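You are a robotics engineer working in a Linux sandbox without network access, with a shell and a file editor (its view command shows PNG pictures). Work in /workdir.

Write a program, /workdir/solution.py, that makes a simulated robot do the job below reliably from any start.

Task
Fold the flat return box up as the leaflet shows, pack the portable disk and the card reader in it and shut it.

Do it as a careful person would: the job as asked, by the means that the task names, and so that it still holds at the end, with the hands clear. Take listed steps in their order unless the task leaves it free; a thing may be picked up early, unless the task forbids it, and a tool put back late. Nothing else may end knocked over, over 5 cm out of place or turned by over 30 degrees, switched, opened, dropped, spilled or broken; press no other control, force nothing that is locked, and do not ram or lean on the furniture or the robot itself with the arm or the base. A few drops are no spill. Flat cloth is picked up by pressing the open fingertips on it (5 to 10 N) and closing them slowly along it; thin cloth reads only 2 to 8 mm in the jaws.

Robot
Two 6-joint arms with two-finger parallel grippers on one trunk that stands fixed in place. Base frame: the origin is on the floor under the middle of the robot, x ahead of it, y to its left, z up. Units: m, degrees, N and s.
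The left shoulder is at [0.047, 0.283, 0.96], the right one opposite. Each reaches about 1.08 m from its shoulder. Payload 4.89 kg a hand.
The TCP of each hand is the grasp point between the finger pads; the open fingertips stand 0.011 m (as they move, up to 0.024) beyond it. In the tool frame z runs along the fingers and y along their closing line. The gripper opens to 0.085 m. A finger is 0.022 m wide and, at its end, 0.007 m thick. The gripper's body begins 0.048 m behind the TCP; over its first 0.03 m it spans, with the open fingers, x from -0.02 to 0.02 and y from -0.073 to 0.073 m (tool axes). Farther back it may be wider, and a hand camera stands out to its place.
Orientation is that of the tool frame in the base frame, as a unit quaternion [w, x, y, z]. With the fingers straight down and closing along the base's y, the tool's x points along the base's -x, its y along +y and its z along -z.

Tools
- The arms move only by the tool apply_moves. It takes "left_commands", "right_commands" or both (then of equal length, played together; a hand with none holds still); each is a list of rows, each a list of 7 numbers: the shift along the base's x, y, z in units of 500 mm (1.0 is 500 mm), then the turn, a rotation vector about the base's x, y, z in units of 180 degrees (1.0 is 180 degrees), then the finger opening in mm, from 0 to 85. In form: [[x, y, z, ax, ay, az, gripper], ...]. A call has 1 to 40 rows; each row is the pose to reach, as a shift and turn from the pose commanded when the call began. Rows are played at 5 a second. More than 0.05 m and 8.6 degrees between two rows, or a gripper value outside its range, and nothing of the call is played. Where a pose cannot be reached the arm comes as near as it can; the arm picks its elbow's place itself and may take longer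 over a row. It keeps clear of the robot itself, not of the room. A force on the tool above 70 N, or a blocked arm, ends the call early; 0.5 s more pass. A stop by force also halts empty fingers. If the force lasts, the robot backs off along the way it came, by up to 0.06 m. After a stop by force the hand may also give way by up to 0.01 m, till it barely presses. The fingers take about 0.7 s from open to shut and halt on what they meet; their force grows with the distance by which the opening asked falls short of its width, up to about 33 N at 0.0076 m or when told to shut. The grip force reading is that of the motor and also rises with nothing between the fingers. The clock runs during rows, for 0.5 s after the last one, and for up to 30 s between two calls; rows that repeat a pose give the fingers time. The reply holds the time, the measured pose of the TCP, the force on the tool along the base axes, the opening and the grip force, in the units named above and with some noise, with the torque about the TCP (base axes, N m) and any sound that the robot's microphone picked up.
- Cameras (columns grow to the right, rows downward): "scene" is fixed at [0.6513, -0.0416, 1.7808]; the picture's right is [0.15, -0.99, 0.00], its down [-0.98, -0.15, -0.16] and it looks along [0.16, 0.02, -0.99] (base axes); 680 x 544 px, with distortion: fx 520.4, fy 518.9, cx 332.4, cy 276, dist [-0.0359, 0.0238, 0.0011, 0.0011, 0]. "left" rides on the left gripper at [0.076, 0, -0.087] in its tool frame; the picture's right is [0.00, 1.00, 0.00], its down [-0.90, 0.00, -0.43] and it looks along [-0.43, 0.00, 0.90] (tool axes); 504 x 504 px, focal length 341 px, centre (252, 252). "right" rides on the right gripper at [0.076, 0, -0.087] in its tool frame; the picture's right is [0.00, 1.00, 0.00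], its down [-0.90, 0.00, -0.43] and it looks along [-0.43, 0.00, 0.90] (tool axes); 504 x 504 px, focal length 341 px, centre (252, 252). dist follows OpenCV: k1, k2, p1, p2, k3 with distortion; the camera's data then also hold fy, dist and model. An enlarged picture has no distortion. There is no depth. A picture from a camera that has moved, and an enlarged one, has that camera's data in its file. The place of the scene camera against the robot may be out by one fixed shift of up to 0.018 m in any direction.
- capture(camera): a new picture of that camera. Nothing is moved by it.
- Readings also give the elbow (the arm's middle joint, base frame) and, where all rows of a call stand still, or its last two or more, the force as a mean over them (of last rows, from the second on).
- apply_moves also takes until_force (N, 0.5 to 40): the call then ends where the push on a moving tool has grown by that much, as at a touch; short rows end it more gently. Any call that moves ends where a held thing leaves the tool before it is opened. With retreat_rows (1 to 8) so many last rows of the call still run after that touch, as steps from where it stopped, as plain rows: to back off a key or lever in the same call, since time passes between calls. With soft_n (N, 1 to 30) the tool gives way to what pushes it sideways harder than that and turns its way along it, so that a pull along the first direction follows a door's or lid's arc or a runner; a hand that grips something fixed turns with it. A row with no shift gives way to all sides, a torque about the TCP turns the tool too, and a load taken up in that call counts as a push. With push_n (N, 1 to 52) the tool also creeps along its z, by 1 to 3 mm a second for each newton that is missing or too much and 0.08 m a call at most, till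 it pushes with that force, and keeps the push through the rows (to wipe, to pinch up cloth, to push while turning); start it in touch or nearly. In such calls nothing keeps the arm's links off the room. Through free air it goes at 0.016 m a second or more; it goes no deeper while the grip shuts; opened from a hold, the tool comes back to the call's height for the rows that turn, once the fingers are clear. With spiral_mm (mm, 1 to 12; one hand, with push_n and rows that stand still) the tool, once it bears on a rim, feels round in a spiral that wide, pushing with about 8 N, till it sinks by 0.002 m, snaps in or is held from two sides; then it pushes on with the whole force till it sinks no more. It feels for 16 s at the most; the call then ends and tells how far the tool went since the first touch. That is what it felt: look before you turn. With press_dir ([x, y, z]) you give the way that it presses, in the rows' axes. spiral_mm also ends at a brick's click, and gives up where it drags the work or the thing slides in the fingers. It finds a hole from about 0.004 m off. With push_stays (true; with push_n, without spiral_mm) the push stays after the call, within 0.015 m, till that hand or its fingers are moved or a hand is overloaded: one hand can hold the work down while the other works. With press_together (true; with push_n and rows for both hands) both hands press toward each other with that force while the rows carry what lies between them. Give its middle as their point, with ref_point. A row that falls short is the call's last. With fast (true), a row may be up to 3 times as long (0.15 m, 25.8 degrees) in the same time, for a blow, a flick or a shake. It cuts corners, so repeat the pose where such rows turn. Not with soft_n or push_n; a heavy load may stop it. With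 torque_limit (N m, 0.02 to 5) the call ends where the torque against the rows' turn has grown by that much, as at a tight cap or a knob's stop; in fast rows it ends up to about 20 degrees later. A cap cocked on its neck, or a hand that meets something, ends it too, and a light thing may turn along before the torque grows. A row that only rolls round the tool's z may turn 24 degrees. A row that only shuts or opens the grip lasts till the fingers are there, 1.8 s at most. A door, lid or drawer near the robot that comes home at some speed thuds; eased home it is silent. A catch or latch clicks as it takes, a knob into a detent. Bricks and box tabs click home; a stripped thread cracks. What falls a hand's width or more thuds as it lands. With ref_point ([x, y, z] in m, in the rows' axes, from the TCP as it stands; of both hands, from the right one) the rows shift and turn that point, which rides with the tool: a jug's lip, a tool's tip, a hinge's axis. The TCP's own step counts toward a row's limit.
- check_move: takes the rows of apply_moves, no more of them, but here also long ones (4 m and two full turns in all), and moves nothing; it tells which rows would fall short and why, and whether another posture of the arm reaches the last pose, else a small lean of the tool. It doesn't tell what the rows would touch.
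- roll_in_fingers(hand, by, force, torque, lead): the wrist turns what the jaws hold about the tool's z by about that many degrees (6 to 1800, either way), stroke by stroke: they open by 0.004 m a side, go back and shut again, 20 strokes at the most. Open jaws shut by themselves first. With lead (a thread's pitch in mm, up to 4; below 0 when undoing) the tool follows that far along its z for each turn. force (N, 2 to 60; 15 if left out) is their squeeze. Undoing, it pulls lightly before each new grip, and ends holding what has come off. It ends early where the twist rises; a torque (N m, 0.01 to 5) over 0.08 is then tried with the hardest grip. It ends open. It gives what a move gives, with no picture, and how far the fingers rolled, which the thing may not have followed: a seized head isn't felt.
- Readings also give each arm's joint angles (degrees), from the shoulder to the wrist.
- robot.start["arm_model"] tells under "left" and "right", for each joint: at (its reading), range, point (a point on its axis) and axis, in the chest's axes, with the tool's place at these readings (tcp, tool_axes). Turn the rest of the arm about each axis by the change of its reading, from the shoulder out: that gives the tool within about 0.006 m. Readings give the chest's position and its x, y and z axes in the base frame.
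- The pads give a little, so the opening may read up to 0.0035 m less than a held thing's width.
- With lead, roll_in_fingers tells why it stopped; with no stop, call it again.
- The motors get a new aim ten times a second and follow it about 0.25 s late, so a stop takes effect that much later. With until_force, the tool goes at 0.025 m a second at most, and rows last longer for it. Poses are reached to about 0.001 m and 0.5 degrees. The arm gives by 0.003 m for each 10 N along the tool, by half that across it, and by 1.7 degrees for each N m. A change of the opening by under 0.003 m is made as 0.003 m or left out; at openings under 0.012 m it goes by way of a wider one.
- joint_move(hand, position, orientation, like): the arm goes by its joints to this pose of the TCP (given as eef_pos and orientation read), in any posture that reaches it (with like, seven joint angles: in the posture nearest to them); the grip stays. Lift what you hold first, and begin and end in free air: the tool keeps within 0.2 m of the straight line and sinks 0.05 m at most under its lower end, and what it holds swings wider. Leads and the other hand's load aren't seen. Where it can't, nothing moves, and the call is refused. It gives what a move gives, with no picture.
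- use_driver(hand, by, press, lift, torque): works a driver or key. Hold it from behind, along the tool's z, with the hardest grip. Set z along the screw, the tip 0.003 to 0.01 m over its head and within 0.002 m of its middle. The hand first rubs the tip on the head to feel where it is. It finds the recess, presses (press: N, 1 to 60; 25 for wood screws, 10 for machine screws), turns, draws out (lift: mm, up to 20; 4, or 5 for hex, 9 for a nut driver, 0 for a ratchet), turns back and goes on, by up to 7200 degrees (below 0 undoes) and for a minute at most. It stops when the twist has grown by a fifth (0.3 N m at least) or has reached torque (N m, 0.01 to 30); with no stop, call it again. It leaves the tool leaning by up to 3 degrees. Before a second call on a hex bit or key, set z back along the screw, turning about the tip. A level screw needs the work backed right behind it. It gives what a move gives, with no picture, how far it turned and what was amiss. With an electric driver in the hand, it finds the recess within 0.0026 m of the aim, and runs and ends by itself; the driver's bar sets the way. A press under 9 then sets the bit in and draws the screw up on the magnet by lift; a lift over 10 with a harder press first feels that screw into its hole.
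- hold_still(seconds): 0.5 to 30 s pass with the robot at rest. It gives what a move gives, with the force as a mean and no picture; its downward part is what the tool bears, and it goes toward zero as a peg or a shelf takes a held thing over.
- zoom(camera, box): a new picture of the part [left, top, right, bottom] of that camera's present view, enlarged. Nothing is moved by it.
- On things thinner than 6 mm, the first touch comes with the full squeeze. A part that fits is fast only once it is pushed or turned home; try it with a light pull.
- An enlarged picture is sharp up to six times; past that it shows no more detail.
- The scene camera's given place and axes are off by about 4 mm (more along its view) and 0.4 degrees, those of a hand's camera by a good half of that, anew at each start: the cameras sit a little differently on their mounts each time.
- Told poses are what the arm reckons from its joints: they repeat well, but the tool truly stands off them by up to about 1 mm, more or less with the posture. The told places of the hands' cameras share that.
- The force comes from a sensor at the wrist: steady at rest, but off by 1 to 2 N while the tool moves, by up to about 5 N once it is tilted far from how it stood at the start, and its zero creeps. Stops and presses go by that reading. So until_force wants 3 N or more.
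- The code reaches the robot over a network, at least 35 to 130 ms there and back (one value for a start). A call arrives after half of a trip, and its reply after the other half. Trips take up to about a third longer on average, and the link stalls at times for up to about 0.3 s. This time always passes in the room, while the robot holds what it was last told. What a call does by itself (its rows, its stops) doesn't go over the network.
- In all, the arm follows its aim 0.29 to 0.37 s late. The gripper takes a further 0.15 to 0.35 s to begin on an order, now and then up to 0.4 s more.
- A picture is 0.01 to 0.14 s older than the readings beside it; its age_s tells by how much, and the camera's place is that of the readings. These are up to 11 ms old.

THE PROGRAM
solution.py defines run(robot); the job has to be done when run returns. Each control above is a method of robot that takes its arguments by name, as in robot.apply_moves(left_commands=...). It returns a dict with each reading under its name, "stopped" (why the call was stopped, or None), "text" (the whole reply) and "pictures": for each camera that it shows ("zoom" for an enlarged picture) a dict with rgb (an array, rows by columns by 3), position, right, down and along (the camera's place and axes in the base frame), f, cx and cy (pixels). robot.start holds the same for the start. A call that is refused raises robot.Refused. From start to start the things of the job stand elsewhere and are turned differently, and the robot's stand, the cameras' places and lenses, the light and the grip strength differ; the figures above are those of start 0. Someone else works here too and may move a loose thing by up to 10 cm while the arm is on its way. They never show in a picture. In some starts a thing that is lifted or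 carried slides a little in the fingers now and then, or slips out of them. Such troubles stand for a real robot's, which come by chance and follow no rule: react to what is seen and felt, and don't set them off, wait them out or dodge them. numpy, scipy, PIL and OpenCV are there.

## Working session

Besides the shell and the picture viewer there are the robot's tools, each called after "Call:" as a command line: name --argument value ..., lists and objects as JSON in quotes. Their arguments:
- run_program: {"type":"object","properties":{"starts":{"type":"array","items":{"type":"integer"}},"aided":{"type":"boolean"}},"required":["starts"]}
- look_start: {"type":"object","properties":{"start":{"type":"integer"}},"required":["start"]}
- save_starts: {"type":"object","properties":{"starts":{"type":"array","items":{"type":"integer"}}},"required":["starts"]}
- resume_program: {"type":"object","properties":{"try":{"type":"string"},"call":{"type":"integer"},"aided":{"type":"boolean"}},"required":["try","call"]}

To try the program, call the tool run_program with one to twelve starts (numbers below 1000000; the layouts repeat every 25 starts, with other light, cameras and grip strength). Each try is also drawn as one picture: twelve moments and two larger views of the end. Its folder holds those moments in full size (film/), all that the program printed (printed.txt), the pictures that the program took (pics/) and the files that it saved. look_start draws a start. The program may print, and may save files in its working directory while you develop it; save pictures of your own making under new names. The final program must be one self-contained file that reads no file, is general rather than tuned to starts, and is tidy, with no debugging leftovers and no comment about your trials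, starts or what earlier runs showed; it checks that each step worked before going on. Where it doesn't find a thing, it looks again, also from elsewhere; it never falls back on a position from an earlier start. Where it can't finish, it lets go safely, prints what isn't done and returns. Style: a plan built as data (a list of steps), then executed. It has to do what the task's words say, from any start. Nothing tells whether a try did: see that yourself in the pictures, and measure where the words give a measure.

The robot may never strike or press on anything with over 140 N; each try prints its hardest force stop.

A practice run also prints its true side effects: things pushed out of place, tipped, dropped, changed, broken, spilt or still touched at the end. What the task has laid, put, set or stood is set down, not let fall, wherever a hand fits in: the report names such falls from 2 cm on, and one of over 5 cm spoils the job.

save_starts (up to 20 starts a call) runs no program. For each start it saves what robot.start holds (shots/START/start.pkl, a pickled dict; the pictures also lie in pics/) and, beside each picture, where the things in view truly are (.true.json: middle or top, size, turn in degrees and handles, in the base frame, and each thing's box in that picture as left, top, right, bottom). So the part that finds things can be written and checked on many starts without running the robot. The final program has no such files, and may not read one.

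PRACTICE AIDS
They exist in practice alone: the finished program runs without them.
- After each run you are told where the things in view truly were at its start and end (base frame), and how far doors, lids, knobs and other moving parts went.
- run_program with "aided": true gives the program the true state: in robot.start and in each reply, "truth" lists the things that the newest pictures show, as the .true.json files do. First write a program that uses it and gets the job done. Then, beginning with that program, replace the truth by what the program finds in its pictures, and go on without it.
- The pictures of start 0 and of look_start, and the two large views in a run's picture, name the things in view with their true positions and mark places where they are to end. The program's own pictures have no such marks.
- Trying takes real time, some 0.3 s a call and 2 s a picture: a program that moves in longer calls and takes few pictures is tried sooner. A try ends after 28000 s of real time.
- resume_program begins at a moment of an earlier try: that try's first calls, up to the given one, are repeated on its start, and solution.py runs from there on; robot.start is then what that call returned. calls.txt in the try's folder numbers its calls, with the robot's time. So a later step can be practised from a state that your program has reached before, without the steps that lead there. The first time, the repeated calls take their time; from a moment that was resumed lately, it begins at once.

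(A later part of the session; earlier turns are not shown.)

```bash
cd /workdir && cat src/g_pack.py src/z_plan.py
```

```text
# ------------------------------------------------------------------------------------- packing

TRAY = vec(93, 79)
CARRY_HEIGHT = 72.0
LONG_TILT = 55.0
SURE, LIKELY = 0.58, 0.48
LOOKOUTS = [(760, -120), (930, -120), (780, -260), (930, -280), (950, 80)]
Grasp = namedtuple('Grasp', 'tilt flip pose')


def in_tray(job, item):
    return item.pose is not None and keeps_off(job.box, TRAY, item.at(0, 0, 0)) < 0


def seen(job, item, view):
    """Finds an item in a view from nearby, on the table or in the tray."""
    score, item.pose = search(view, item, HALF_YAWS)
    if score > SURE and (in_tray(job, item) or fit([view], item, reach=6).share > 0.6):
        return True
    item.pose = None
    return False


def found_near(job, item, spot):
    """Looks at a spot, and again from right above the item if that shows off to one side."""
    for _ in range(3):
        if not seen(job, item, job.view_down(spot)):
            return False
        if np.linalg.norm((item.pose - spot)[:2]) < 40:
            break
        spot = item.pose
    return True


def locate(job, item):
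    """Looks where the item was last seen, then from the ceiling, and then all over the table."""
    job.make_way(job.left)
    if item.pose is not None and found_near(job, item, item.pose):
        return
    for spot in [None, job.box.pose] + LOOKOUTS:
        if spot is None:
            job.park(job.right)
            job.park(job.left)
        score, pose = search(job.view('scene') if spot is None else job.view_down(vec(*spot)), item, HALF_YAWS)
        if score > LIKELY and found_near(job, item, pose):
            return
    raise Trouble(f'the {item.name} is not to be seen')


def clear_of_others(job, item, points, gap):
    return all(keeps_off(other, other.half, points) > gap
               for other in job.items.values() if other is not item and other.pose is not None)


def gripping(item, foot, toward, tilt, flip):
    """The hand across an item whose foot is at this point, leaning along the item's length."""
    axes = posture(toward, tilt, toward + flip)
    cos, sin, _ = heading(tilt)
    reach = (8.5 - 11 * sin) / cos + shortening(item.width)
    return Pose(foot + 10 * UP + reach * axes[:, 2], axes, item.width + 22)


def find_grasp(job, item, shift=0):
    """The most upright grasp that the arm reaches and that leaves the fingers room, if there is one."""
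    foot = item.at(0, 0, 0) + shift
    for (tilt, flip), end in product(((15, 0), (15, 180), (25, 0), (25, 180), (35, 0)), (0, 180)):
        pose = gripping(item, foot, item.pose[2] + end, tilt, flip)
        fingers, knuckles = (
            pose.tip + np.array(list(product((-13, 0, 13), (-side, side), [-up]))) @ pose.axes.T
            for side, up in ((pose.grip / 2 + 12, 12), (pose.grip / 2 + 33, 55)))
        if (clear_of_others(job, item, fingers, 2) and keeps_off(job.box, TRAY, knuckles) > 2
                and reaches(job.right, pose, raised(pose, 90))):
            return Grasp(tilt, flip, pose)
    return None


def reaches(hand, *poses):
    """Whether the arm gets to these poses with its elbow still bent."""
    return all(joints is not None and joints[2] > 15 for joints in map(hand.arm.solve, poses))


def out_of_the_way(job, item, shift=0, margin=0):
    """Whether an item keeps off the strip of table on which the box is worked."""
    points = item.outline(shift)
    return ((points[:, 1] < -12 - margin) | (points[:, 0] > job.work_pose[0] + 135 + margin)).all()


def homeward(job, item):
    return bearing(job.right.arm.points[0] - item.at(0, 0, 0))


def has_room(job, item, pose):
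    """Whether the fingers, in this pose, keep off the box and the other item."""
    side = pose.grip / 2 + 12
    fingers = pose.tip + np.array(list(product((-13, 13), (-side, side), [0]))) @ pose.axes.T
    return clear_of_others(job, item, fingers, 2) and keeps_off(job.box, TRAY, fingers) > 22


def come_down(job, item, pose):
    """Lowers the fingers beside an item."""
    job.make_way(job.left)
    job.right.travel(raised(pose, 22), 90, rest=0)
    require(not job.right.touch(22, 6), f'the {item.name} is not where it was seen')


def free_shifts(job, item, good):
    """The lengths and headings of the ways along which an item can slide to a good place."""
    square = product(range(30, 200, 20), item.pose[2] + np.arange(0, 360, 90))
    aslant = product(range(50, 260, 20), homeward(job, item) + vec(0, -25, 25, -50, 50, 90))
    for length, toward in [*square, *aslant]:
        shift = length * heading(toward)
        swept = np.vstack([item.outline(part * shift) for part in between(0, 1, 6)])
        if ((item.outline(shift)[:, :2].min(0) > job.corner + 8).all() and clear_of_others(job, item, swept, 6)
                and keeps_off(job.box, TRAY, swept) > 4 and good(shift)):
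            yield length, toward


def push(job, item, length, toward):
    """Pushes an item from behind with two fingertips; tells whether the arm could get there."""
    hand, middle, way, grip = job.right, item.at(0, 0, 0), heading(toward), 24
    depth = ((middle - item.outline()) @ way).max()
    for tilt, flip in ((0, 0), (0, 180), (25, 0), (25, 180), (38, 0), (48, 0), (56, 0)):
        axes = posture(toward, tilt, toward + flip)
        cos, sin, _ = heading(tilt)
        height = 4.5 + 11 * sin - shortening(grip) * cos
        touch = middle + height * UP - way * (depth + (11 + (item.thickness - height) * sin) / cos)
        start, stop = (Pose(touch + way * by, axes, grip) for by in (-9, length))
        if has_room(job, item, start) and reaches(hand, raised(start, 90), start, stop):
            come_down(job, item, start)
            hand.go(stop, step=10, rest=1)
            hand.go(moved(stop, -6 * way))
            item.pose = item.pose + length * way
            return True
    return False


def drag(job, item, length, toward):
    """Takes an item by its near end and drags it; tells whether the arm could get there."""
    hand, shift = job.right, length * heading(toward)
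    near = homeward(job, item) + wrap(item.pose[2] - homeward(job, item), 180)
    for skew, depth in product((0, -10, 10, -20, 20, -30, 30), (36, 28, 20)):
        foot = item.at(0, 0, 0) + (item.half[0] - depth) * heading(near)
        start = gripping(item, foot, near + skew, LONG_TILT, 0)._replace(grip=85)
        if has_room(job, item, start) and reaches(hand, raised(start, 90), start, moved(start, shift)):
            come_down(job, item, start)
            hand.set_jaws(0, rest=4)
            if hand.holds:
                hand.go(moved(hand.aim, shift), step=15, rest=1)
                item.pose = item.pose + shift
            hand.set_jaws(85, rest=4)
            return True
    return False


def swivel(job, item):
    """Turns an item that lies crosswise to the arm, by a push on its far end."""
    hand, home = job.right, homeward(job, item)
    far = home + wrap(item.pose[2] - home, 180) + 180
    outward = heading(far + 90 * np.sign(wrap(home + 180 - far)))
    touch = item.at(0, 0, 11) + (item.half[0] - 10) * heading(far) - item.half[1] * outward
    for length, skew in product((30, 20), (-15, 15, -25, 25)):
        axes = posture(home + skew, LONG_TILT, home + skew)
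        start, stop = (Pose(touch + (by - bulge(axes, outward)) * outward, axes, 0) for by in (-8, length))
        if has_room(job, item, start) and reaches(hand, raised(start, 90), start, stop):
            come_down(job, item, start)
            hand.go(stop, step=8, rest=1)
            hand.go(start)
            return True
    return False


def slide(job, item, good):
    """Moves an item along the table toward a good place, in the simplest way that the arm has."""
    shifts = []
    for shift in free_shifts(job, item, good):
        if push(job, item, *shift):
            return
        shifts.append(shift)
    require(shifts and (any(drag(job, item, *shift) for shift in shifts[:8]) or swivel(job, item)),
            f'the {item.name} cannot be moved to a better place')


def clear_work_place(job):
    """Pushes away any item that lies where the box's front is to be worked."""
    for item in job.items.values():
        for _ in range(3):
            if item.pose is None or out_of_the_way(job, item, margin=4):
                break
            locate(job, item)
            if out_of_the_way(job, item):
                break
            slide(job, item, lambda shift: out_of_the_way(job, item, shift, 12) and find_grasp(job, item, shift))
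            locate(job, item)
        else:
            raise Trouble(f'the {item.name} is in the way')


def take(job, item):
    """Grips an item on the table; one that can't be gripped where it lies is pushed first."""
    hand = job.right
    for _ in range(7):
        grasp = find_grasp(job, item)
        if grasp is None:
            slide(job, item, lambda shift: find_grasp(job, item, shift) and find_grasp(job, item, 0.75 * shift))
        else:
            hand.travel(raised(grasp.pose, 40), 90)
            expected = item.pose
            if fit([job.view('right')], item, reach=8).share > 0.6 and (np.abs(item.pose - expected) < 5).all():
                hand.go(raised(grasp.pose, 18))
                if not hand.touch(18, 6):
                    hand.set_jaws(0, rest=4)
                    require(abs(hand.gap + 1.5 - item.width) < 4, f'the {item.name} is not between the fingers')
                    return grasp
        locate(job, item)
    raise Trouble(f'the {item.name} could not be gripped')


def set_down(job, item, grasp, x):
    """Carries the item into the tray and lets go once it rests; else it is put back."""
    hand = job.right
    foot = job.box.at(x, 3, CARD)
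    goal = gripping(item, foot, job.box.pose[2] - 90, grasp.tilt, grasp.flip)._replace(grip=0)
    try:
        hand.go(raised(hand.aim, CARRY_HEIGHT), raised(goal, CARRY_HEIGHT - CARD), step=25, rest=1, carrying=True)
        require(hand.holds, f'the {item.name} slipped out')
        hand.touch(CARRY_HEIGHT + 1, 6, carrying=True)
        require(hand.tip[2] - goal.tip[2] < 26, f'the {item.name} does not go into the box')
    except Trouble:
        hand.set_jaws(0, rest=3)
        if hand.holds:
            hand.travel(raised(grasp.pose, 20)._replace(grip=0), CARRY_HEIGHT + 10)
            hand.touch(24, 6)
        raise
    hand.set_jaws(item.width + 9, rest=4)
    hand.go(moved(hand.aim, -80 * hand.aim.axes[:, 2]), step=25)


def look_in_tray(job, item):
    """Measures the tray anew and makes sure that the item lies in it."""
    view = job.view_down(job.box.pose)
    if not job.match_box([view]):
        job.look(job.right, (0, -40))
        view = job.view_down(job.box.pose)
    require(seen(job, item, view) and in_tray(job, item), f'the {item.name} is not in the box')


def pack(job, name):
    """Lays an item in the tray, lengthwise and beside whatever is there already."""
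    item = job.items[name]
    taken = [job.box.local(other.at(0, 0, 0))[0] for other in job.items.values()
             if other is not item and in_tray(job, other)]
    locate(job, item)
    if not in_tray(job, item):
        set_down(job, item, take(job, item), -24 * np.sign(taken[0]) if taken else 22)
    look_in_tray(job, item)


def push_aside(job, name):
    """Moves an item toward a side of the tray, so that the fingers have room beside it."""
    item, hand, axes = job.items[name], job.right, posture(-90, 15, -90)
    for _ in range(3):
        points = job.box.local(item.outline())
        sx = 1 if points[:, 0].mean() > 0 else -1
        near, far = (sx * points[:, 0]).min(), (sx * points[:, 0]).max()
        shift = min(21 - near, 76 - far)
        if shift < 6:
            return
        start, stop = (job.pose((sx * (near - 11 + by), points[:, 1].mean(), 9), axes) for by in (-8, shift))
        hand.travel(raised(start, 20), 90, rest=0)
        if not hand.touch(20, 6):
            hand.go(stop, step=5, rest=1)
            hand.go(stop._replace(tip=(stop.tip + start.tip) / 2))
        look_in_tray(job, item)
    raise Trouble(f'the {name} does not move aside')


# ------------------------------------------------------------------------------------- the plan

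Step = namedtuple('Step', 'name action arguments', defaults=[()])
PLAN = [
    Step('find the flat box', survey),
    Step('fold up the near side', raise_side, ['near']),
    Step('bring the box within reach', bring, [FOLDING_Y]),
    Step('fold up the other side', raise_side, ['other']),
    Step('turn the back ears in', fold_ears, ['back']),
    Step('turn the front ears in', fold_ears, ['front']),
    Step('set the sides upright', set_sides_upright),
    Step('clear the work place', clear_work_place),
    Step('crease the inner wall', fold_up, [INNER_WALL]),
    Step('lock the front wall', lock_front),
    Step('bring the lid within reach', bring, [PACKING_Y]),
    Step('crease the flap', fold_up, [FLAP]),
    Step('crease the near wing', fold_up, [NEAR_WING]),
    Step('crease the far wing', fold_up, [FAR_WING]),
    Step('raise the lid', lift_lid),
    Step('pack the portable disk', pack, ['portable disk']),
    Step('make room beside the disk', push_aside, ['portable disk']),
    Step('pack the card reader', pack, ['card reader']),
    Step('shut the box', shut),
]
TRIES = 3


def run(robot):
    job = Job(robot)
    for done, step in enumerate(PLAN):
        for tried in range(TRIES):
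            try:
                if tried and job.work_pose is not None:
                    bring(job, job.work_pose[1])
                step.action(job, *step.arguments)
                break
            except (Trouble, robot.Refused) as trouble:
                print(f'Could not {step.name}: {trouble}.')
                job.back_off()
        else:
            print('Not done:', '; '.join(left.name for left in PLAN[done:]) + '.')
            return
    job.back_off()
    print('Done.')
```

```bash
cd /workdir && cat src/b_vision.py
```

```text
# -------------------------------------------------------------------------------------- vision

GRID = 3.0
GRID_X = np.arange(450, 1200, GRID)
GRID_Y = np.arange(-560, 720, GRID)
MOUNT_DOUBT = {'scene': vec(12, 12, 12, 0.4, 0.4, 0.4), 'left': vec(2, 2, 3, 0.3, 0.3, 0.3),
               'right': vec(2, 2, 3, 0.3, 0.3, 0.3)}
Fit = namedtuple('Fit', 'share doubt')


class View:
    """A picture sorted into colours.  `mounts` holds each camera's error: a shift and a turn."""

    def __init__(self, camera, picture, mounts):
        self.camera, self.mounts = camera, mounts
        self.position = 1000 * np.array(picture['position'])
        self.axes = np.column_stack([picture[key] for key in ('right', 'down', 'along')])
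        self.focal = vec(picture['f'], picture.get('fy', picture['f']))
        self.centre = vec(picture['cx'], picture['cy']) - 0.5
        self.dist = picture.get('dist')
        rgb = cv2.GaussianBlur(np.float32(picture['rgb']), (0, 0), 0.7) + 6
        red, green, blue = np.moveaxis(rgb, 2, 0)
        self.shape = green.shape

        # Tints are taken against the table's, which cancels the camera's colour cast.
        warm, navy, usual = np.log(red / blue), np.log(blue / green), (-0.46, 0.17)
        for spread in (0.25, 0.15, 0.1):
            near = (np.hypot(warm - usual[0], 2 * (navy - usual[1])) < spread) & (green > 70)
            if near.mean() > 0.02:
                usual = np.median(warm[near]), np.median(navy[near])
        warm, navy = warm - usual[0], navy - usual[1]
        light = np.median(green[near]) if near.any() else 130
        self.colours = {
            'table': (abs(warm) < 0.22) & (abs(navy) < 0.11) & (green > 0.35 * light),
            'card': (warm > 0.68) & (warm < 1.6) & (green > 0.2 * light),
            'white': (warm > 0.25) & (warm < 0.68) & (green > 0.55 * light),
            'navy': (navy > 0.12) & (warm < 0),
        }
        self.colours['no card'] = self.colours['table'] | ((warm > 1.7) & (red > 0.5 * light))
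        # Each of these passes through zero where a thing of that colour borders on the table.
        self.borders = {'card': warm - 0.42, 'white': warm - 0.25, 'navy': navy - 0.12}

    def eye(self, mount=None):
        mount = self.mounts[self.camera] if mount is None else mount
        return self.position + self.axes @ mount[:3], self.axes @ turn(mount[3:], 1)

    def project(self, points, mount=None):
        position, axes = self.eye(mount)
        rays = (points - position) @ axes
        flat = rays[..., :2] / np.maximum(rays[..., 2:], 5)
        if self.dist is not None:
            k1, k2, p1, p2, k3 = self.dist
            x, y = flat[..., 0], flat[..., 1]
            r = np.minimum(x * x + y * y, 1.5)
            gain = 1 + r * (k1 + r * (k2 + r * k3))
            flat = np.stack([x * gain + 2 * p1 * x * y + p2 * (r + 2 * x * x),
                             y * gain + 2 * p2 * x * y + p1 * (r + 2 * y * y)], -1)
        return flat * self.focal + self.centre

    def cover(self, plates):
        """The pixels that these plates hide."""
        mask = np.zeros(self.shape, np.uint8)
        for corners in plates.values():
            fill_hull(mask, self.project(corners))
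        return mask

    def from_above(self, image, height):
        """An image of this view as it lies on the grid at a height."""
        grid = np.stack(np.broadcast_arrays(GRID_X[:, None], GRID_Y[None, :], height), -1)
        return sample(image, self.project(grid))


def fill_hull(mask, points):
    hull = cv2.convexHull(np.float32(np.clip(points, -8000, 8000)))
    cv2.fillConvexPoly(mask, np.int32(np.round(hull * 16)), 1, cv2.LINE_8, 4)


def sample(image, pixels):
    return cv2.remap(np.float32(image), np.float32(pixels), None, cv2.INTER_LINEAR)


def search(view, thing, yaws):
    """Looks for a thing's outline all over the table; gives a score of up to 1 and the pose."""
    height = thing.floor + thing.thickness / 2
    colours = view.colours
    own = colours[thing.colour] | colours['white'] if thing.colour == 'navy' else colours[thing.colour]
    ground = colours['table'] | (colours['card'] & (thing.colour != 'card'))
    own, ground, main = (view.from_above(mask, height) for mask in (own, ground, colours[thing.colour]))
    if thing.colour == 'card':
        own -= ground
    eye, along = view.eye()[0], view.axes[:, 2]
    middle = (eye + along * (height - eye[2]) / along[2])[:2]
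    half = int((max(np.abs(flat).max() for flat in thing.flat.values()) * 1.15 + 25) / GRID)
    best = 0.0, None
    for yaw in yaws:
        inside = np.zeros((2 * half + 1,) * 2, np.uint8)
        for corners in thing.plates(vec(*middle, yaw)).values():
            shadow = eye + (corners - eye) * ((eye[2] - height) / (eye[2] - corners[:, 2:]))
            fill_hull(inside, (shadow[:, 1::-1] - middle[::-1]) / GRID + half)
        ring = cv2.dilate(inside, np.ones((9, 9), np.uint8)) - inside

        def mean(image, mask):
            return cv2.filter2D(image, -1, np.float32(mask / mask.sum()), borderType=cv2.BORDER_CONSTANT)

        within, around = mean(own, inside), mean(ground, ring)
        score = 0.6 * within + 0.4 * around if thing.colour == 'card' else within * around
        if thing.colour == 'navy':
            score *= np.minimum(1, mean(main, inside) / 0.2)
        i, j = np.unravel_index(score.argmax(), score.shape)
        if score[i, j] > best[0]:
            best = score[i, j], vec(GRID_X[i], GRID_Y[j], yaw)
    return best


def find_edges(view, thing, plates, parts, reach):
    """Pairs points of the model's outline with the border seen within `reach` mm of each.

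    Gives the points as weights on the plates' corners, the border's pixels and normals, and the
    number of points that are in plain view.
    """
    corners = np.vstack(list(plates.values()))
    weights, first = [], 0
    for part, plate in plates.items():
        if part in parts:
            hull = first + cv2.convexHull(np.float32(view.project(plate)), returnPoints=False)[:, 0]
            for i, j in zip(hull, np.roll(hull, -1)):
                count = int(np.linalg.norm(corners[j] - corners[i]) / 4)
                weights += [(i, j, (k + 0.5) / count) for k in range(1, count - 1)]
        first += len(plate)
    i, j, t = np.transpose(weights)
    blend = np.zeros((len(t), len(corners)))
    blend[np.arange(len(t)), i.astype(int)], blend[np.arange(len(t)), j.astype(int)] = 1 - t, t
    points = blend @ corners
    pixels = view.project(points)
    along = view.project(points + 0.01 * (corners[j.astype(int)] - corners[i.astype(int)])) - pixels
    normals = along[:, ::-1] * (1, -1) / np.maximum(np.linalg.norm(along, axis=1, keepdims=True), 1e-9)
    scale = view.focal[0] / np.linalg.norm(points - view.position, axis=1)

    def profile(image, offsets):
        return sample(image, pixels[:, None] + normals[:, None] * np.asarray(offsets)[..., None])

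    free = ((profile(view.cover(plates), [2, 4, 7]).max(1) < 0.1)
            & (pixels > 4).all(1) & (pixels < np.subtract(view.shape[::-1], 5)).all(1))
    offsets = np.arange(-(int(reach * scale.max()) + 5), int(reach * scale.max()) + 6)
    border, own, table = (profile(image, offsets) for image in (
        view.borders[thing.colour], view.colours[thing.colour], view.colours['table']))
    k = np.arange(4, len(offsets) - 4)
    crossing = ((border[:, k] > 0) & (border[:, k + 1] <= 0)
                & (own[:, k - 1] + own[:, k - 2] + own[:, k - 3] + own[:, k - 4] > 1.5)
                & (table[:, k + 2] + table[:, k + 3] + table[:, k + 4] > 2))
    place = offsets[k] + border[:, k] / np.maximum(border[:, k] - border[:, k + 1], 1e-6)
    place = np.where(crossing, place, 1e4)
    place = place[np.arange(len(place)), np.abs(place).argmin(1)]
    found = free & (np.abs(place) < reach * scale + 1)
    zero = len(offsets) // 2
    plain = found | (free & (table[:, zero - 4] + own[:, zero - 4] > 0.5)
                     & (table[:, zero + 4] + own[:, zero + 4] > 0.5))
    return blend[found], (pixels + normals * place[:, None])[found], normals[found], plain.sum()


def fit(views, thing, parts=None, reach=10, doubt=(20, 20, 8), floor=0, hinges=(), calibrate=False):
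    """Moves the model onto the outline seen in these views.

    The pose is fitted within `doubt`, and if asked also the floor's height, the angles of some
    creases and the cameras' mounts.  Gives the share of the outline that then matches, and the
    doubt that is left in the pose.
    """
    cameras = sorted({view.camera for view in views}) if calibrate else []
    mounts = views[0].mounts
    state = np.concatenate([thing.pose, [thing.floor], [thing.angles[hinge] for hinge in hinges]]
                           + [mounts[camera] for camera in cameras])
    spread = np.concatenate([doubt, [floor + 1e-3], [15.0] * len(hinges)]
                            + [MOUNT_DOUBT[camera] for camera in cameras])
    own = 4 + len(hinges)
    prior = np.concatenate([state[:own], np.zeros(6 * len(cameras))])
    # Misses count in pixels, but from close by in steps of 0.8 mm.
    units = [max(1, 0.8 * view.focal[0] / np.linalg.norm(thing.at(0, 0, 0) - view.position)) for view in views]

    def misses(state):
        plates = thing.plates(state[:3], state[3], zip(hinges, state[4:own]))
        corners = np.vstack(list(plates.values()))
        varied = dict(zip(cameras, state[own:].reshape(-1, 6)))
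        return np.concatenate([
            ((view.project(blend @ corners, varied.get(view.camera)) - pixels) * normals).sum(1) / unit
            for view, unit, (blend, pixels, normals, _) in zip(views, units, edges)])

    for span in (reach, reach, 0.6 * reach, 0.4 * reach, 4, 3, 2.5):
        plates = thing.plates()
        edges = [find_edges(view, thing, plates, parts or plates, max(span, 2.5)) for view in views]
        miss = misses(state)
        if len(miss) < 12:
            return Fit(0.0, np.array(doubt, float))
        slopes = np.column_stack([(misses(state + step) - miss) / 0.05 for step in 0.05 * np.eye(len(state))])
        step = np.zeros(len(state))
        for _ in range(4):
            weight = 0.25 / (1 + ((miss + slopes @ step) / (0.3 * span)) ** 2) ** 2
            stiffness = slopes.T @ (slopes * weight[:, None]) + np.diag(spread ** -2.0)
            step = np.linalg.solve(stiffness, (prior - state) / spread ** 2 - slopes.T @ (weight * miss))
        state = state + step
        thing.pose, thing.floor = state[:3], state[3]
        thing.angles.update(zip(hinges, state[4:own]))
        mounts.update(zip(cameras, state[own:].reshape(-1, 6)))
    return Fit((np.abs(misses(state)) < 2).sum() / sum(edge[3] for edge in edges),
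               np.sqrt(np.diag(np.linalg.inv(stiffness))[:3]))


def fitting_angles(views, thing, hinge, angles):
    """The least and the greatest of these angles of a crease at which the outline is as seen."""
    votes = [view.colours['card'].astype(np.int8) - view.colours['no card'] for view in views]
    scores = np.array([sum(vote[view.cover(thing.plates(angles={hinge: angle})) > 0].sum()
                           for view, vote in zip(views, votes)) for angle in angles])
    good = np.asarray(angles)[scores >= scores.max() - 30 - 0.03 * np.ptp(scores)]
    return good.min(), good.max()


def table_corner(views, height):
    """The x of the table's edge that faces the robot, and the y of its right edge."""
    table = np.max([view.from_above(view.colours['table'], height) for view in views], 0)
    corner = []
    for grid, counts in ((GRID_X, table.sum(1)), (GRID_Y, table.sum(0))):
        rise = [np.min(counts[i:i + 8]) - np.max(counts[i - 8:i]) for i in range(8, len(grid) * 2 // 5)]
        corner.append(grid[8 + int(np.argmax(rise))])
    return np.array(corner)
```

```bash
cd /workdir && cat dev.py && cat t1.py && cat tr.py && cat lg.py && cat dry.py && nproc && ls runs | tail -20
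```

```text
# ======== dev only
import sys, pickle, json, time, base64, traceback
from PIL import Image
np.set_printoptions(precision=1,suppress=True,linewidth=200)
PIV={'back wall':(0,76.5),'front wall':(0,-76.5),'left side':(-91.5,0),'right side':(91.5,0),'':(0,0)}
FLAT={'lid':(0,129.4),'lid flap':(0,272.5),'left lid wing':(-87,201.3),'right lid wing':(87,201.3)}
class Spy:
    def __init__(s,r): s.r=r; s.n=CALL0; s.T={}; s.A={}; s.start=r.start; s.Refused=r.Refused; s.pics=[]; s.fresh={}
    def __getattr__(s,k):
        f=getattr(s.r,k)
        def g(**kw):
            t0=time.time(); r=f(**kw); s.n+=1; WALL[k=='apply_moves']+=time.time()-t0
            if k in('capture','zoom'):
                s.fresh={}
                if 'truth' in r:
                    tr=r['truth']
                    for t in (tr['things'] if isinstance(tr,dict) else tr): s.fresh[t['name'].replace('flat return box','').strip()]=t
                    s.T.update(s.fresh)
                s.pics.append((s.n,kw.get('camera'),list(r['pictures'].values())[0],s.fresh,s.state()))
            if r.get('stopped') and 'as much as was asked' not in r['stopped']: LOG(f'   [{s.n}] stopped: '+r['stopped'][:110])
            if r.get('heard'): LOG(f'   [{s.n}] heard {r["heard"]}')
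            return r
        return g
    def state(s):
        j=s.job
        return pickle.dumps({**{k:v for k,v in j.__dict__.items() if k not in('robot','reading','left','right','box','items')},
          'box':(j.box.pose,j.box.floor,j.box.angles),'items':{k:(i.pose,i.floor) for k,i in j.items.items()},
          'hands':{h.name:(tuple(h.aim),h.pressing,h.headroom) for h in (j.left,j.right)}})
LINES=[]; WALL=[0,0]; T00=time.time()
def LOG(t,loud=True):
    LINES.append(t)
    if loud and LOUD: print(t)
def truepose(T):
    A=[];B=[]
    flat=all(k in T and abs(T[k]['now'])<1 for k in('back wall','lid'))
    for k,v in {**PIV,**(FLAT if flat else {})}.items():
        if k in T: A.append(v); B.append((T[k].get('pivot') or T[k].get('centre'))[:2])
    if len(A)<3: return None
    A=np.array(A); B=1000*np.array(B); a=A-A.mean(0); b=B-B.mean(0)
    yaw=np.degrees(np.arctan2((a[:,0]*b[:,1]-a[:,1]*b[:,0]).sum(),(a*b).sum()))
    return vec(*(B.mean(0)-turn(UP,yaw)[:2,:2]@A.mean(0)),yaw)
def short(k): return ''.join(w[0] for w in k.split())+('' if len(k)>3 else 'id')
def angles(T): return ' '.join(f"{short(k)} {t['now']:.0f}" for k,t in sorted(T.items()) if abs(t.get('now',0))>1.5)
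def report(job,tag):
    spy=job.robot; tp=truepose(spy.fresh)
    e='' if tp is None or job.box.pose is None else f'err {wrap(job.box.pose-tp)}'
    LOG(f'   [{spy.n}] {tag} {job.box.pose} {e} | {angles(spy.fresh)}',False)
    return e
_match=Job.match_box
def match_box(job,views,*a,**k):
    r=_match(job,views,*a,**k); report(job,('match ' if r else 'NO MATCH ')+views[0].camera[0]+' '+' '.join(f'{short(h)} {job.box.angles[h]:.0f}' for h in sorted(job.loose))); return r
Job.match_box=match_box
_measure=Job.measure
def measure(job,views,hinge,*a,**k):
    r=_measure(job,views,hinge,*a,**k); LOG(f'      {hinge} {r[0]:.0f}..{r[1]:.0f}',False); return r
Job.measure=measure
_seen=seen
def seen(job,item,view):
    r=_seen(job,item,view); t=job.robot.fresh.get(item.name); e=''
    if t and r: e=np.r_[item.pose[:2]-1000*np.array(t['centre'][:2]),wrap(item.pose[2]-t['yaw'],180)]
    LOG(f'   [{job.robot.n}] seen {item.name} {item.pose} err {e} '+(f'in box {job.box.local(item.at(0,0,0))}' if r and in_tray(job,item) else ''),False); return r
_go=Hand.go; TRACING=[0]
def peek(j):
    T={}; n=len(j.robot.pics)
    for c in ('scene','left','right'): j.robot.capture(camera=c); T.update(j.robot.fresh)
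    del j.robot.pics[n:]
    tp=truepose(T); LOG('            T '+' '.join(f"{short(k)} {t['now']:.0f}" for k,t in sorted(T.items()) if 'now' in t and short(k) in TRACING[0])+('' if tp is None else f' moved {wrap(tp-j.box.pose)}'),False)
def go(h,*a,**k):
    j=h.job
    if TRACING[0] and len(a)>SPLIT and 'until_force' not in k:
        for i in range(0,len(a),SPLIT): r=go(h,*a[i:i+SPLIT],**{**k,'rest':max(1,k.get('rest',0))})
        return r
    r=_go(h,*a,**k)
    if j.box.pose is not None: LOG(f'        ({j.robot.n}) {sys._getframe(1).f_code.co_name} {h.name[0]} {j.box.local(h.tip)} F {j.box.axes.T@h.force} gap {h.gap:.1f}'+(' touch' if r else ''),False)
    if TRACING[0]: peek(j)
    return r
Hand.go=go
_room=room_between; ROOM=[1e3]
_apart=Hand.keep_apart
def keep_apart(h,rows):
    global room_between
    def rb(a,b): r=_room(a,b); ROOM[0]=min(ROOM[0],r); return r
    room_between=rb
    try: _apart(h,rows)
    finally: room_between=_room
Hand.keep_apart=keep_apart
_run=run; _init=Job.__init__
def run(robot):
    global STATE,CALL0
    steps=range(len(PLAN))[FIRST:LAST]
    if robot.start['clock']<1:
        STATE=''; CALL0=0; steps=range(len(PLAN))[:LAST]
        me=min(STARTS,key=lambda n:np.abs(np.r_[robot.start['left_eef_pos'],robot.start['right_eef_pos']]-STARTS[n]).sum())
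        globals().update(VAR.get(me,{})); LOG(f'layout {me} {VAR.get(me,"")}',False)
    elif ONLY: steps=ONLY
    if STATE:
        model=robot.start.get('arm_model') or pickle.loads(base64.b64decode(MODEL))
        robot.start={**robot.hold_still(seconds=0.5),'arm_model':model}
    spy=Spy(robot); spy.n+=bool(STATE)
    def init(job,r):
        _init(job,r); spy.job=job
        pickle.dump(robot.start['arm_model'],open('model.pkl','wb'))
        if STATE:
            st=pickle.loads(base64.b64decode(STATE))
            job.box.pose,job.box.floor,job.box.angles=st.pop('box')
            for k,v in st.pop('items').items(): job.items[k].pose,job.items[k].floor=v
            for k,(aim,p,hr) in st.pop('hands').items(): h=getattr(job,k); h.aim=Pose(*aim); h.pressing=p; h.headroom=hr
            job.__dict__.update(st)
    Job.__init__=init
    states={}
    def wrapstep(i,st):
        def act(job,*a):
            TRACING[0]=TRACE.get(i); ROOM[0]=1e3; states.setdefault(i,(spy.n,spy.state()))
            try: st.action(job,*a)
            except Exception as e:
                LOG(f'{i} {st.name} FAILED [{spy.n}] {e!r} line {[f.lineno for f in traceback.extract_tb(e.__traceback__)[1:4]]}')
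                if STOP: raise SystemExit
                raise
            states[i+1]=(spy.n,spy.state())
            tp=truepose(spy.fresh); e='' if tp is None else f'err {wrap(job.box.pose-tp)}'
            LOG(f'{i} {st.name[-16:]} [{spy.n}] {job.reading["clock"]:.0f}s room {ROOM[0]:.0f} {e} | {angles(spy.fresh)}')
            LOG(f'      wall {time.time()-T00:.0f} pics {WALL[0]:.0f} moves {WALL[1]:.0f} cpu {time.process_time():.0f}',False)
        return st._replace(action=act)
    PLAN[:]=[wrapstep(i,PLAN[i]) for i in steps]
    try:
        _run(spy)
        if EXTRA: EXTRA(spy.job)
    except SystemExit: pass
    finally:
        open('log.txt','w').write('\n'.join(LINES)+'\n'); pickle.dump(states,open('states.pkl','wb'))
        if KEEP: pickle.dump([(n,c,{**p,'rgb':cv2.imencode('.png',p['rgb'])[1]},t,s) for n,c,p,t,s in spy.pics],open('pics.pkl','wb'))
import sys; sys.argv=['x']
exec(open('dry.py').read())
class J:
    def pose(s,p,a,g=0): return Pose(p,a,g)
def info(*st):
    wall,ridge,inner,radius,grip,tilt=st
    p=rolling_pose(J(),*st); O=p.tip+p.axes@(0,-grip/2,-shortening(grip)); L=p.tip+p.axes@(0,grip/2,-shortening(grip))
    w=O-vec(0,-76.5,1.5)
    return p,O,L,w@slope(180-wall),w@slope(270-wall)-1.5

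for a,b in zip(ROLLING[2:],ROLLING[3:]):
  for st in between(a,b,2):
    p,O,L,rho,gap=info(*st); print(st,'O',O[1:],'L',L[1:],'rho %.0f gap %.1f'%(rho,gap))
"""tr.py RUN: trace lines joined"""
import sys,glob,re
for d in sorted(glob.glob(f'runs/{sys.argv[1]}*')):
    print('==',d[5:]); t=open(d+'/log.txt').read()
    t=re.sub(r'\n +T ',' | ',t); t=re.sub(r' moved \[.*?\]','',t) if 'm' not in sys.argv else t
    L=[re.sub(r' +',' ',l).strip() for l in t.split('\n')]
    pat=sys.argv[2] if len(sys.argv)>2 else ''
    print('\n'.join(l[:150] for l in L if re.search(pat,l) and not l.startswith('wall')))
"""lg.py RUN [step lo] [step hi] [v]: prints the step lines, or all lines of some steps"""
import sys,glob,re
for d in sorted(glob.glob(f'runs/{sys.argv[1]}*')):
    try: L=open(d+'/log.txt').read().split('\n')
    except Exception: print(d,'no log'); continue
    print('==',d[5:])
    if len(sys.argv)==2:
        steps=[l for l in L if re.match(r'\d+ ',l)]
        for l in L:
            if 'FAILED' in l or 'stopped' in l and 'left the tool' not in l or 'NO MATCH' in l or 'thud' in l or 'None err' in l or l==steps[-1]: print(l[:190])
        continue
    lo,hi=int(sys.argv[2]),int(sys.argv[3]); buf=[]
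    for l in L:
        m=re.match(r'(\d+) ',l); buf.append(l)
        if m:
            if lo<=int(m[1])<=hi: print('\n'.join(b.strip()[:170] for b in buf if ('v' in sys.argv or not b.startswith('        (')) and 'wall ' not in b[:11]))
            buf=[]
"""kinematic dry run: dry.py starts..."""
import pickle,json,types,sys,glob,time
exec(''.join(open(f).read() for f in sorted(glob.glob('src/*.py'))))
np.set_printoptions(precision=0,suppress=True,linewidth=200)
V='v' in sys.argv; _tc=table_corner
class Fake:
    Refused=type('Refused',(Exception,),{})
    def __init__(s,d):
        s.start=d; s.r={k:v for k,v in d.items() if k!='pictures'}; s.t=0; s.pics=0; s.bad=[]; s.elbow=99
        s.arm={n:Arm(d['arm_model'][n],np.array(d['chest position'])) for n in('left','right')}
    def apply_moves(s,**k):
        n='left' if 'left_commands' in k else 'right'; rows=k[n+'_commands']; r=s.r=dict(s.r)
        p0=1000*np.array(r[n+'_eef_pos']); R0=Rotation.from_quat(np.roll(r[n+'_orientation'],-1)).as_matrix()
        q=np.array(r[n+'_joint angles'],float); last=(p0,R0); assert len(rows)<=40
        for row in rows:
            p=p0+500*np.array(row[:3]); R=turn(180*np.array(row[3:6]),1)@R0
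            assert np.linalg.norm(p-last[0])<50 and np.linalg.norm(turn_of(R@last[1].T))<8.6,(np.linalg.norm(p-last[0]),np.linalg.norm(turn_of(R@last[1].T))); last=p,R
            assert 0<=row[6]<=85
            j=s.arm[n].solve(Pose(p+24*R[:,2],R,0),q[Arm.JOINTS])
            if j is None: s.bad.append((n,(p+24*R[:,2]).round()))
            else: q[Arm.JOINTS]=j; s.elbow=min(s.elbow,j[2])
        s.t+=len(rows)*.2+.7
        r[n+'_eef_pos']=p/1000; r[n+'_orientation']=np.roll(Rotation.from_matrix(R).as_quat(),1); r[n+'_joint angles']=q; r[n+'_finger_gap']=rows[-1][6]/1000
        r['stopped']=None; r[n+'_contact_force']=[0,0,30*('push_n' in k)]; return r
def require(h,t):
    if not h and any(w in t for w in('meet','reach','stands')): print('      !!',t,sys._getframe(1).f_code.co_name,[(sys._getframe(i).f_code.co_name,sys._getframe(i).f_lineno) for i in(4,5)],round(ROOM[0]),*WHERE())
def WHERE():
    f=sys._getframe(2).f_locals
    if 'others' not in f: return ()
    a=f['self'].arm.balls(f['joints']); b=f['others']; D=np.linalg.norm(a[0][:,None]-b[0],axis=2)-a[1][:,None]-b[1]; i,j=np.unravel_index(D.argmin(),D.shape)
    return f['self'].name,job.box.local(f['row'].tip),job.box.local(f['self'].other.tip),divmod(int(i),8),divmod(int(j),8)
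def view(job,c): job.robot.pics+=1; return c
Job.view=view; Job.match_box=lambda *a,**k:True; Job.measure=lambda *a,**k:(90,90)
fit=lambda *a,**k:Fit(1,0); table_corner=lambda *a:EDGE
search=lambda v,t,y:(1,TRUE[t.name].copy())
ROOM=[1e3]; _rb=room_between; _ap=Hand.keep_apart
def ap(h,rows):
    global room_between
    def rb(a,b): r=_rb(a,b); ROOM[0]=min(ROOM[0],r); return r
    room_between=rb; _ap(h,rows); room_between=_rb
Hand.keep_apart=ap
_sj=Hand.set_jaws
def sj(h,g,rest=2):
    _sj(h,g,rest)
    if g==0: h.job.reading[h.name+'_finger_gap']=0.003
Hand.set_jaws=sj
_sl=slide
def slide(job,item,good):
    b=item.pose; _sl(job,item,good); TRUE[item.name]=item.pose; print('      slide',item.name,b,'->',item.pose)
_sd=set_down
def set_down(job,item,g,x):
    if V: print('      grasp',g.tilt,g.flip)
    _sd(job,item,g,x); TRUE[item.name]=vec(*job.box.at(47 if x>0 else x,3,0)[:2],90)
for s in [int(a) for a in sys.argv[1:] if a.isdigit()]:
    d=pickle.load(open(f'shots/{s}/start.pkl','rb')); T={}
    for f in glob.glob(f'shots/{s}/pics/*.true.json'): T.update({t['name']:t for t in json.load(open(f))['things']})
    TRUE={k.replace('flat return ',''):vec(t['centre'][0]*1000,t['centre'][1]*1000,t['yaw']) for k,t in T.items() if k in('flat return box','portable disk','card reader')}
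    TRUE.setdefault('card reader',vec(1010,-120,-66))
    EDGE=_tc([View('scene',d['pictures']['scene'],{'scene':np.zeros(6)})],740)
    r=Fake(d); job=Job(r); print('start',s)
    only=[int(a[1:]) for a in sys.argv if a[0]=='@']
    for i,st in enumerate(PLAN):
        ROOM[0]=1e3; r.bad=[]; r.elbow=99
        if only and i not in only: continue
        try: st.action(job,*st.arguments)
        except Trouble as e: print('      TROUBLE',e)
        if i==0: job.box.floor=740; [setattr(it,'floor',740) for it in job.items.values()]
        if V or r.bad or ROOM[0]<(8 if i not in (9,17) else -3): print(f'  {i} {st.name}: t {r.t:.0f} pics {r.pics} room {ROOM[0]:.0f} elbow {r.elbow:.0f}',len(r.bad),r.bad[:1],r.bad[-1:])
2
046_start1
046_start16
046_start18
046_start23
046_start4
046_start8
047_start16
048_start16
049_start25
049_start27
049_start39
049_start4
049_start42
049_start44
049_start46
049_start47
050_start25
051_start25
052_start25
053_start25
```

```bash
cd /workdir && python3 t1.py; python3 tr.py 053 | head -80
```

```text
[53.  9. 97. 18. 21. 41.] O [-113.   48.] L [-97.  61.] rho 59 gap 0.2
[56.  9. 97. 18. 42. 50.] O [-121.   30.] L [-94.  62.] rho 49 gap 19.6
[64.  9. 97. 19. 42. 52.] O [-110.   32.] L [-85.  65.] rho 42 gap 15.8
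[72.  9. 97. 20. 42. 55.] O [-99.  31.] L [-75.  66.] rho 35 gap 10.7
[80.  9. 97. 22. 42. 52.] O [-90.  32.] L [-64.  65.] rho 32 gap 6.4
[88.  9. 97. 24. 42. 49.] O [-81.  31.] L [-53.  62.] rho 29 gap 1.9
[ 88.  10. 108.  29.  40.  38.] O [-80.  31.] L [-49.  56.] rho 30 gap 1.2
[ 88.  12. 120.  34.  38.  27.] O [-80.  31.] L [-46.  48.] rho 29 gap 0.6
[ 88.  16. 130.  36.  35.  22.] O [-79.  28.] L [-47.  41.] rho 26 gap 0.0
[ 88.  20. 140.  38.  32.  18.] O [-79.  25.] L [-49.  34.] rho 23 gap 0.5
[ 89.  30. 150.  39.  27.  12.] O [-78.  23.] L [-52.  28.] rho 21 gap 0.1
[ 90.  40. 160.  40.  22.   6.] O [-78.  21.] L [-57.  23.] rho 19 gap 0.4
[ 90.  60. 170.  41.  17.   3.] O [-79.  17.] L [-62.  18.] rho 16 gap 0.8
[ 90.  80. 180.  42.  12.   0.] O [-81.  14.] L [-69.  14.] rho 12 gap 2.5
== 053_start25
(113) travel r [ -87.4 -300.6 190.1] F [ 0.2 0.7 -0.2] gap 0.0 | fw 0 iw 45 lfe 88 rfe 87 wt 1
(117) ease_off l [ -2. -101.4 37. ] F [ 1.3 -0.9 -0.6] gap 0.0 | fw 0 iw 45 lfe 88 rfe 87 wt 1
(121) travel l [-0.1 45.1 10. ] F [ 1. -0.8 0.5] gap 0.0 | fw 0 lfe 88 rfe 87 wt 1
(125) press l [ 0.1 45.4 3.8] F [-7.5 -2.1 26.4] gap 0.0 | fw 0 lfe 88 rfe 87 wt 1
(129) travel r [ -30.8 -134.2 190.4] F [0.2 0.3 0.3] gap 0.0 | fw 0 lfe 88 rfe 87 wt 1
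[133] match r iw 47 ls 74 rs 85 [769.7 225.1 -0.4] err [-0.1 0.1 0.2] | lbe 88 lfe 88 ls 86 rbe 88 rfe 87 rs 85
(134) travel r [ 0.4 -200.1 15.6] F [1.6 0.3 1.1] gap 0.0 | fw 0 iw 45 lfe 88 rfe 87 wt 1
(138) lock_front r [ 0.9 -140.8 23.8] F [ 2.7 -4. 1.6] gap 0.0 | fw 4 iw 85 lfe 88 rfe 87 wt 8
(142) go r [ 0.6 -128.2 40.5] F [ 1.8 -4.2 -0.1] gap 0.0 | fw 20 iw 85 lfe 88 rfe 87 wt 9
(146) go r [ 0.6 -125.1 44.4] F [ 2. -3.6 -0.1] gap 0.0 | fw 24 iw 85 lfe 88 rfe 87 wt 9
(150) go r [ 0.5 -110.4 57. ] F [ 2.4 -3.7 1.3] gap 0.0 | fw 37 iw 85 lfe 88 rfe 87 wt 9
(154) go r [ 0.7 -101.6 60.6] F [ 2.2 -3.7 2.5] gap 0.0 | fw 44 iw 86 lfe 88 rfe 87 wt 9
(158) go r [ 0.2 -105.3 57.9] F [ 2. -2.4 3.5] gap 13.3 | fw 45 iw 85 lfe 88 rfe 87 wt 9
(162) go r [ 0.5 -108.7 54.4] F [ 1.7 -4.9 5.8] gap 28.4 | fw 42 iw 86 lfe 88 rfe 87 wt 9
(166) go r [ 0.9 -109. 47.7] F [ 3.8 -7.1 6.7] gap 44.4 | fw 39 iw 89 lfe 88 rfe 87 wt 9
[170] stopped: stopped in row 5 (right hand): the held thing left the tool; the commanded pose is now the measured one
(171) lock_front r [ 0.4 -86.4 48.5] F [ 3.3 -2.8 4.1] gap 41.1 | fw 63 iw 88 lfe 88 rfe 87 wt 9
(175) lock_front r [ 0.5 -67.6 46.8] F [ 2.7 -4.1 5.7] gap 42.8 | fw 82 iw 86 lfe 89 rfe 88 wt 8
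[179] stopped: stopped in row 5 (right hand): the held thing left the tool; the commanded pose is now the measured one
(180) go r [ 0. -64. 44.2] F [ 2.2 -1.3 4.8] gap 39.9 | fw 87 iw 92 lfe 89 rfe 89 wt 9
(184) go r [ 0.5 -62.8 40.6] F [ 1.8 -1.4 4.9] gap 39.9 | fw 90 iw 100 lfe 90 rfe 90 wt 10
(188) go r [ 0.6 -62.6 39.3] F [ 1.1 -0.6 4.1] gap 37.6 | fw 90 iw 104 lfe 90 rfe 90 wt 10
(192) go r [ 0.4 -62.7 33.1] F [1.3 0. 4.6] gap 35.2 | fw 90 iw 118 lfe 90 rfe 90 wt 9
(196) go r [ 0.5 -63.9 30.3] F [1. 0.6 3.9] gap 32.8 | fw 90 iw 125 lfe 90 rfe 90 wt 9
(200) go r [ 0.3 -64.5 28.2] F [2.5 2.2 7.5] gap 28.1 | fw 90 iw 128 lfe 90 wt 15
(204) go r [ 0. -65.5 26.1] F [1.2 3.5 8.8] gap 24.5 | fw 90 iw 127 lfe 90 wt 25
(208) go r [ 0. -68.5 22.7] F [ 0.8 3.8 10.1] gap 18.0 | fw 90 iw 124 lfe 90 wt 41
[212] stopped: stopped in row 4 (right hand): the held thing left the tool; the commanded pose is now the measured one
(213) go r [ -0.5 -73.3 14.3] F [1.5 4.8 1.1] gap 13.6 | fw 91 iw 122 lfe 90 rfe 90 wt 54
(217) lock_front r [ -0.4 -73. 13.8] F [-0.2 3.6 0.8] gap 9.2 | fw 90 iw 121 lfe 90 rfe 90 wt 58
(221) set_jaws r [ -0.4 -72.7 13.9] F [0.3 1.8 1.1] gap 12.8 | fw 90 iw 120 lfe 90 rfe 90 wt 56
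(225) ease_off l [ 0.9 45.6 34.7] F [ 0.7 -1.1 -0.3] gap 0.0 | fw 90 iw 119 lfe 90 wt 52
(229) lock_front l [ 45.3 -74.1 66.3] F [ 0.9 -1.1 -0.4] gap 0.0 | fw 90 iw 121 lfe 90 wt 53
[233] stopped: stopped in row 6 (right hand): the held thing left the tool; the commanded pose is now the measured one
(234) press l [ 46.1 -73.9 57.9] F [-5.6 0.5 30. ] gap 0.0 | fw 90 iw 106 lfe 90 wt 70
(238) set_jaws r [ 0.8 -74.3 13.3] F [ 2.2 -2.3 0.8] gap 10.9 | fw 90 iw 108 lfe 90 rfe 90 wt 70
(242) set_jaws r [ 0.9 -73.5 14. ] F [ 0.4 -1.4 0.4] gap 12.4 | fw 90 iw 108 lfe 90 rfe 90 wt 70
(246) set_jaws r [ 0.4 -75.2 13.3] F [-0.2 -3. 0.7] gap 9.2 | fw 90 iw 106 lfe 90 rfe 90 wt 74
[250] heard click, click
(250) set_jaws r [ 0.9 -74.9 13.1] F [-0.1 -0.6 0.3] gap 12.4 | fw 90 iw 93 lfe 90 rfe 90 wt 88
(254) set_jaws r [ 0.2 -75. 12.9] F [ 0.2 -0.3 0.3] gap 30.4 | fw 90 iw 92 lfe 90 rfe 90 wt 88
(258) ease_off l [ 45.1 -74.3 84.7] F [ 0.6 -1.5 -0.4] gap 0.0 | fw 90 iw 92 lfe 90 rfe 90 wt 87
(262) lock_front l [ 45.1 59.6 150.3] F [ 0.8 -1. -1.1] gap 0.0 | fw 90 iw 92 lfe 90 wt 87
9 k the front wall [265] 383s room -7 err [-2.9 1.5 0. ] | fw 90 iw 92 lbe 88 lfe 90 ls 89 rbe 88 rs 89 wt 87
(266) travel l [-211.5 273.3 229.4] F [ 0.9 0.3 -0.7] gap 0.0 | fw 90 iw 92 lfe 90 wt 87
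(270) travel r [-206.1 -485.6 231. ] F [ 0.3 0.6 -0.2] gap 0.0 | lfe 90
```

```bash
cd /workdir && ls runs/049_start46 && python3 lg.py 049_start46 15 15 v | tail -40; grep -l "left the tool" runs/04[0-9]*/log.txt | while read f; do grep -H "FAILED" $f; done; tail -5 runs/049_start46/calls.txt
```

```text
calls.txt
film
film.png
log.txt
model.pkl
pics
pics.pkl
printed.txt
solution.py
states.pkl
back wall 18..40
lid 0..18
flap 90..128
left wing 94..128
right wing 78..84
[304] match l bw 24 f 93 lw 95 lid 2 rw 91 [739.4 173.7   8.9] err [-0.6 -1.3 -0. ] | bw 24 fw 90 iw 94 lbe 88 lfe 90 llw 87 ls 90 rbe 88 rlw 87 rs 89 wt 85
(305) travel l [  0.8  41.7 230.2] F [0.4 0.2 0.6] gap 0.0
[306] match l bw 28 f 93 lw 95 lid -1 rw 92 [740.  171.9   9.8] err [ 0.  -3.1  0.9] | bw 24 fw 90 iw 94 lbe 88 lfe 90 llw 87 ls 90 rbe 88 rlw 87 rs 89 wt 85
(307) travel l [-91.3  -0.3  22.1] F [-0.7 -0.1  1. ] gap 44.4
(308) set_jaws l [-91.1  -0.5  22.3] F [-0.4 -0.5  0.9] gap 3.3
(309) bring l [-98.8 -33.7  22.4] F [-0.6  0.2  0.3] gap 2.9
(310) set_jaws l [-91.5  -0.2  22.4] F [-0.3 -0.3  0.1] gap 36.1
(311) travel l [ -0.3  60.3 230.1] F [ 0.2 -0.1  1.2] gap 0.0
[312] match l bw 28 f 93 lw 95 lid -3 rw 89 [739.9 123.7   1.5] err [-0.3 -3.7  1. ] | bw 24 fw 90 iw 94 lbe 88 llw 87 ls 90 lf 65 rbe 88 rlw 87 rs 89 wt 85
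(313) travel l [-51.7 301.3 230.2] F [ 0.8 -1.3  1. ] gap 0.0
(314) travel l [-170.   380.7  229.6] F [ 0.5 -0.3  0.2] gap 0.0
(316) travel r [ -21.9 -153.   150.2] F [-0.9  0.5 -1.1] gap 0.0
[317] seen portable disk [756.3  19.9   3.8] err [-0.7 -0.1 -0.2]
(318) travel r [  52.4 -146.5   33.3] F [-1.7  1.1 -1.3] gap 0.0
(319) touch r [  53.2 -146.3   11.4] F [-1.7  1.3 -1. ] gap 0.0
(320) swivel r [  52.2 -108.4   11.4] F [-1.4 -0.7  0. ] gap 0.0
(321) swivel r [  53.5 -145.5   10.8] F [-2.   1.5 -1.5] gap 0.0
(322) travel r [ -21.7 -152.2  150.7] F [-1.3  0.4 -1.4] gap 0.0
[323] seen portable disk None err
(324) travel r [-189.9 -378.8  229.6] F [ 0.5  0.2 -0.3] gap 0.0
(326) travel r [ -25.  -132.3  150.2] F [-0.6  0.8 -0.8] gap 0.0
[327] seen portable disk None err
(328) travel r [-35.9 -47.8 149.8] F [-0.5  0.7 -0.9] gap 0.0
(330) travel r [ -24.9 -132.8  150.1] F [-1.1  0.4 -1. ] gap 0.0
[331] seen portable disk None err
(332) travel r [ -21.5 -292.6  150.5] F [-1.1 -0.1 -0.9] gap 0.0
(334) travel r [ -28.3 -135.   150. ] F [-0.5  0.9 -0.8] gap 0.0
[335] seen portable disk None err
(336) travel r [ 147.9 -297.2  149.6] F [-0.3  0.2 -1. ] gap 0.0
(338) travel r [  -4.4 -374.2  150.5] F [-1.3  0.1 -0.9] gap 0.0
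(340) travel r [ 145.5 -378.5  149.6] F [ 0.1  0.6 -0.7] gap 0.0
(342) travel r [ 157.8 -105.   150.2] F [-0.6  0.6 -0.6] gap 0.0
(344) travel r [ -27.1 -126.9  150. ] F [-1.8  0.2 -0.9] gap 0.0
[345] seen portable disk None err
15 pack the portable disk FAILED [345] Trouble('the portable disk is not to be seen') line [1388, 1348, 1181]
runs/041_start18/log.txt:9 lock the front wall FAILED [132] Trouble('the double wall is not between the fingers') line [1011, 22]
runs/041_start4/log.txt:17 shut the box FAILED [257] Trouble('the lid did not stay down') line [1118, 22]
runs/044_start16/log.txt:16 pack the card reader FAILED [288] Trouble('the right hand was stopped in row 15 (right hand): the held thing left the tool; the comm') line [1300, 1271, 1454]
runs/044_start23/log.txt:16 pack the card reader FAILED [294] Trouble('the card reader cannot be pushed to a better place') line [1300, 1251, 1227]
runs/044_start4/log.txt:17 shut the box FAILED [387] Trouble('the lid did not stay down') line [1121, 22]
runs/044_start8/log.txt:16 pack the card reader FAILED [316] Trouble('the card reader could not be gripped') line [1300, 1262]
runs/046_start16/log.txt:18 shut the box FAILED [263] Trouble('the flap did not go in') line [1115, 22]
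runs/046_start16/log.txt:18 shut the box FAILED [285] Trouble('the flap did not go in') line [1115, 22]
runs/046_start16/log.txt:18 shut the box FAILED [304] Trouble('the flap did not go in') line [1115, 22]
runs/046_start18/log.txt:18 shut the box FAILED [268] Trouble('the flap did not go in') line [1115, 22]
runs/046_start18/log.txt:18 shut the box FAILED [290] Trouble('the flap did not go in') line [1115, 22]
runs/046_start23/log.txt:18 shut the box FAILED [284] Trouble('the flap did not go in') line [1115, 22]
runs/046_start23/log.txt:18 shut the box FAILED [306] Trouble('the flap did not go in') line [1115, 22]
runs/046_start23/log.txt:18 shut the box FAILED [325] Trouble('the flap did not go in') line [1115, 22]
runs/046_start4/log.txt:17 pack the card reader FAILED [241] Trouble('the card reader cannot be pushed to a better place') line [1314, 1264, 1240]
runs/046_start4/log.txt:17 pack the card reader FAILED [248] Trouble('the card reader cannot be pushed to a better place') line [1314, 1264, 1240]
runs/046_start4/log.txt:17 pack the card reader FAILED [255] Trouble('the card reader cannot be pushed to a better place') line [1314, 1264, 1240]
runs/046_start8/log.txt:18 shut the box FAILED [267] Trouble('the flap did not go in') line [1115, 22]
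runs/046_start8/log.txt:18 shut the box FAILED [289] Trouble('the flap did not go in') line [1115, 22]
runs/049_start46/log.txt:15 pack the portable disk FAILED [222] Trouble('the right hand was stopped in row 13 (right hand): the held thing left the tool; the comm') line [1388, 1358, 1543]
runs/049_start46/log.txt:15 pack the portable disk FAILED [300] Trouble('the portable disk is not to be seen') line [1388, 1348, 1181]
runs/049_start46/log.txt:15 pack the portable disk FAILED [345] Trouble('the portable disk is not to be seen') line [1388, 1348, 1181]
342 818.3 s apply_moves
343 818.3 s capture
344 822.5 s apply_moves
345 822.6 s capture
346 829.4 s apply_moves
```

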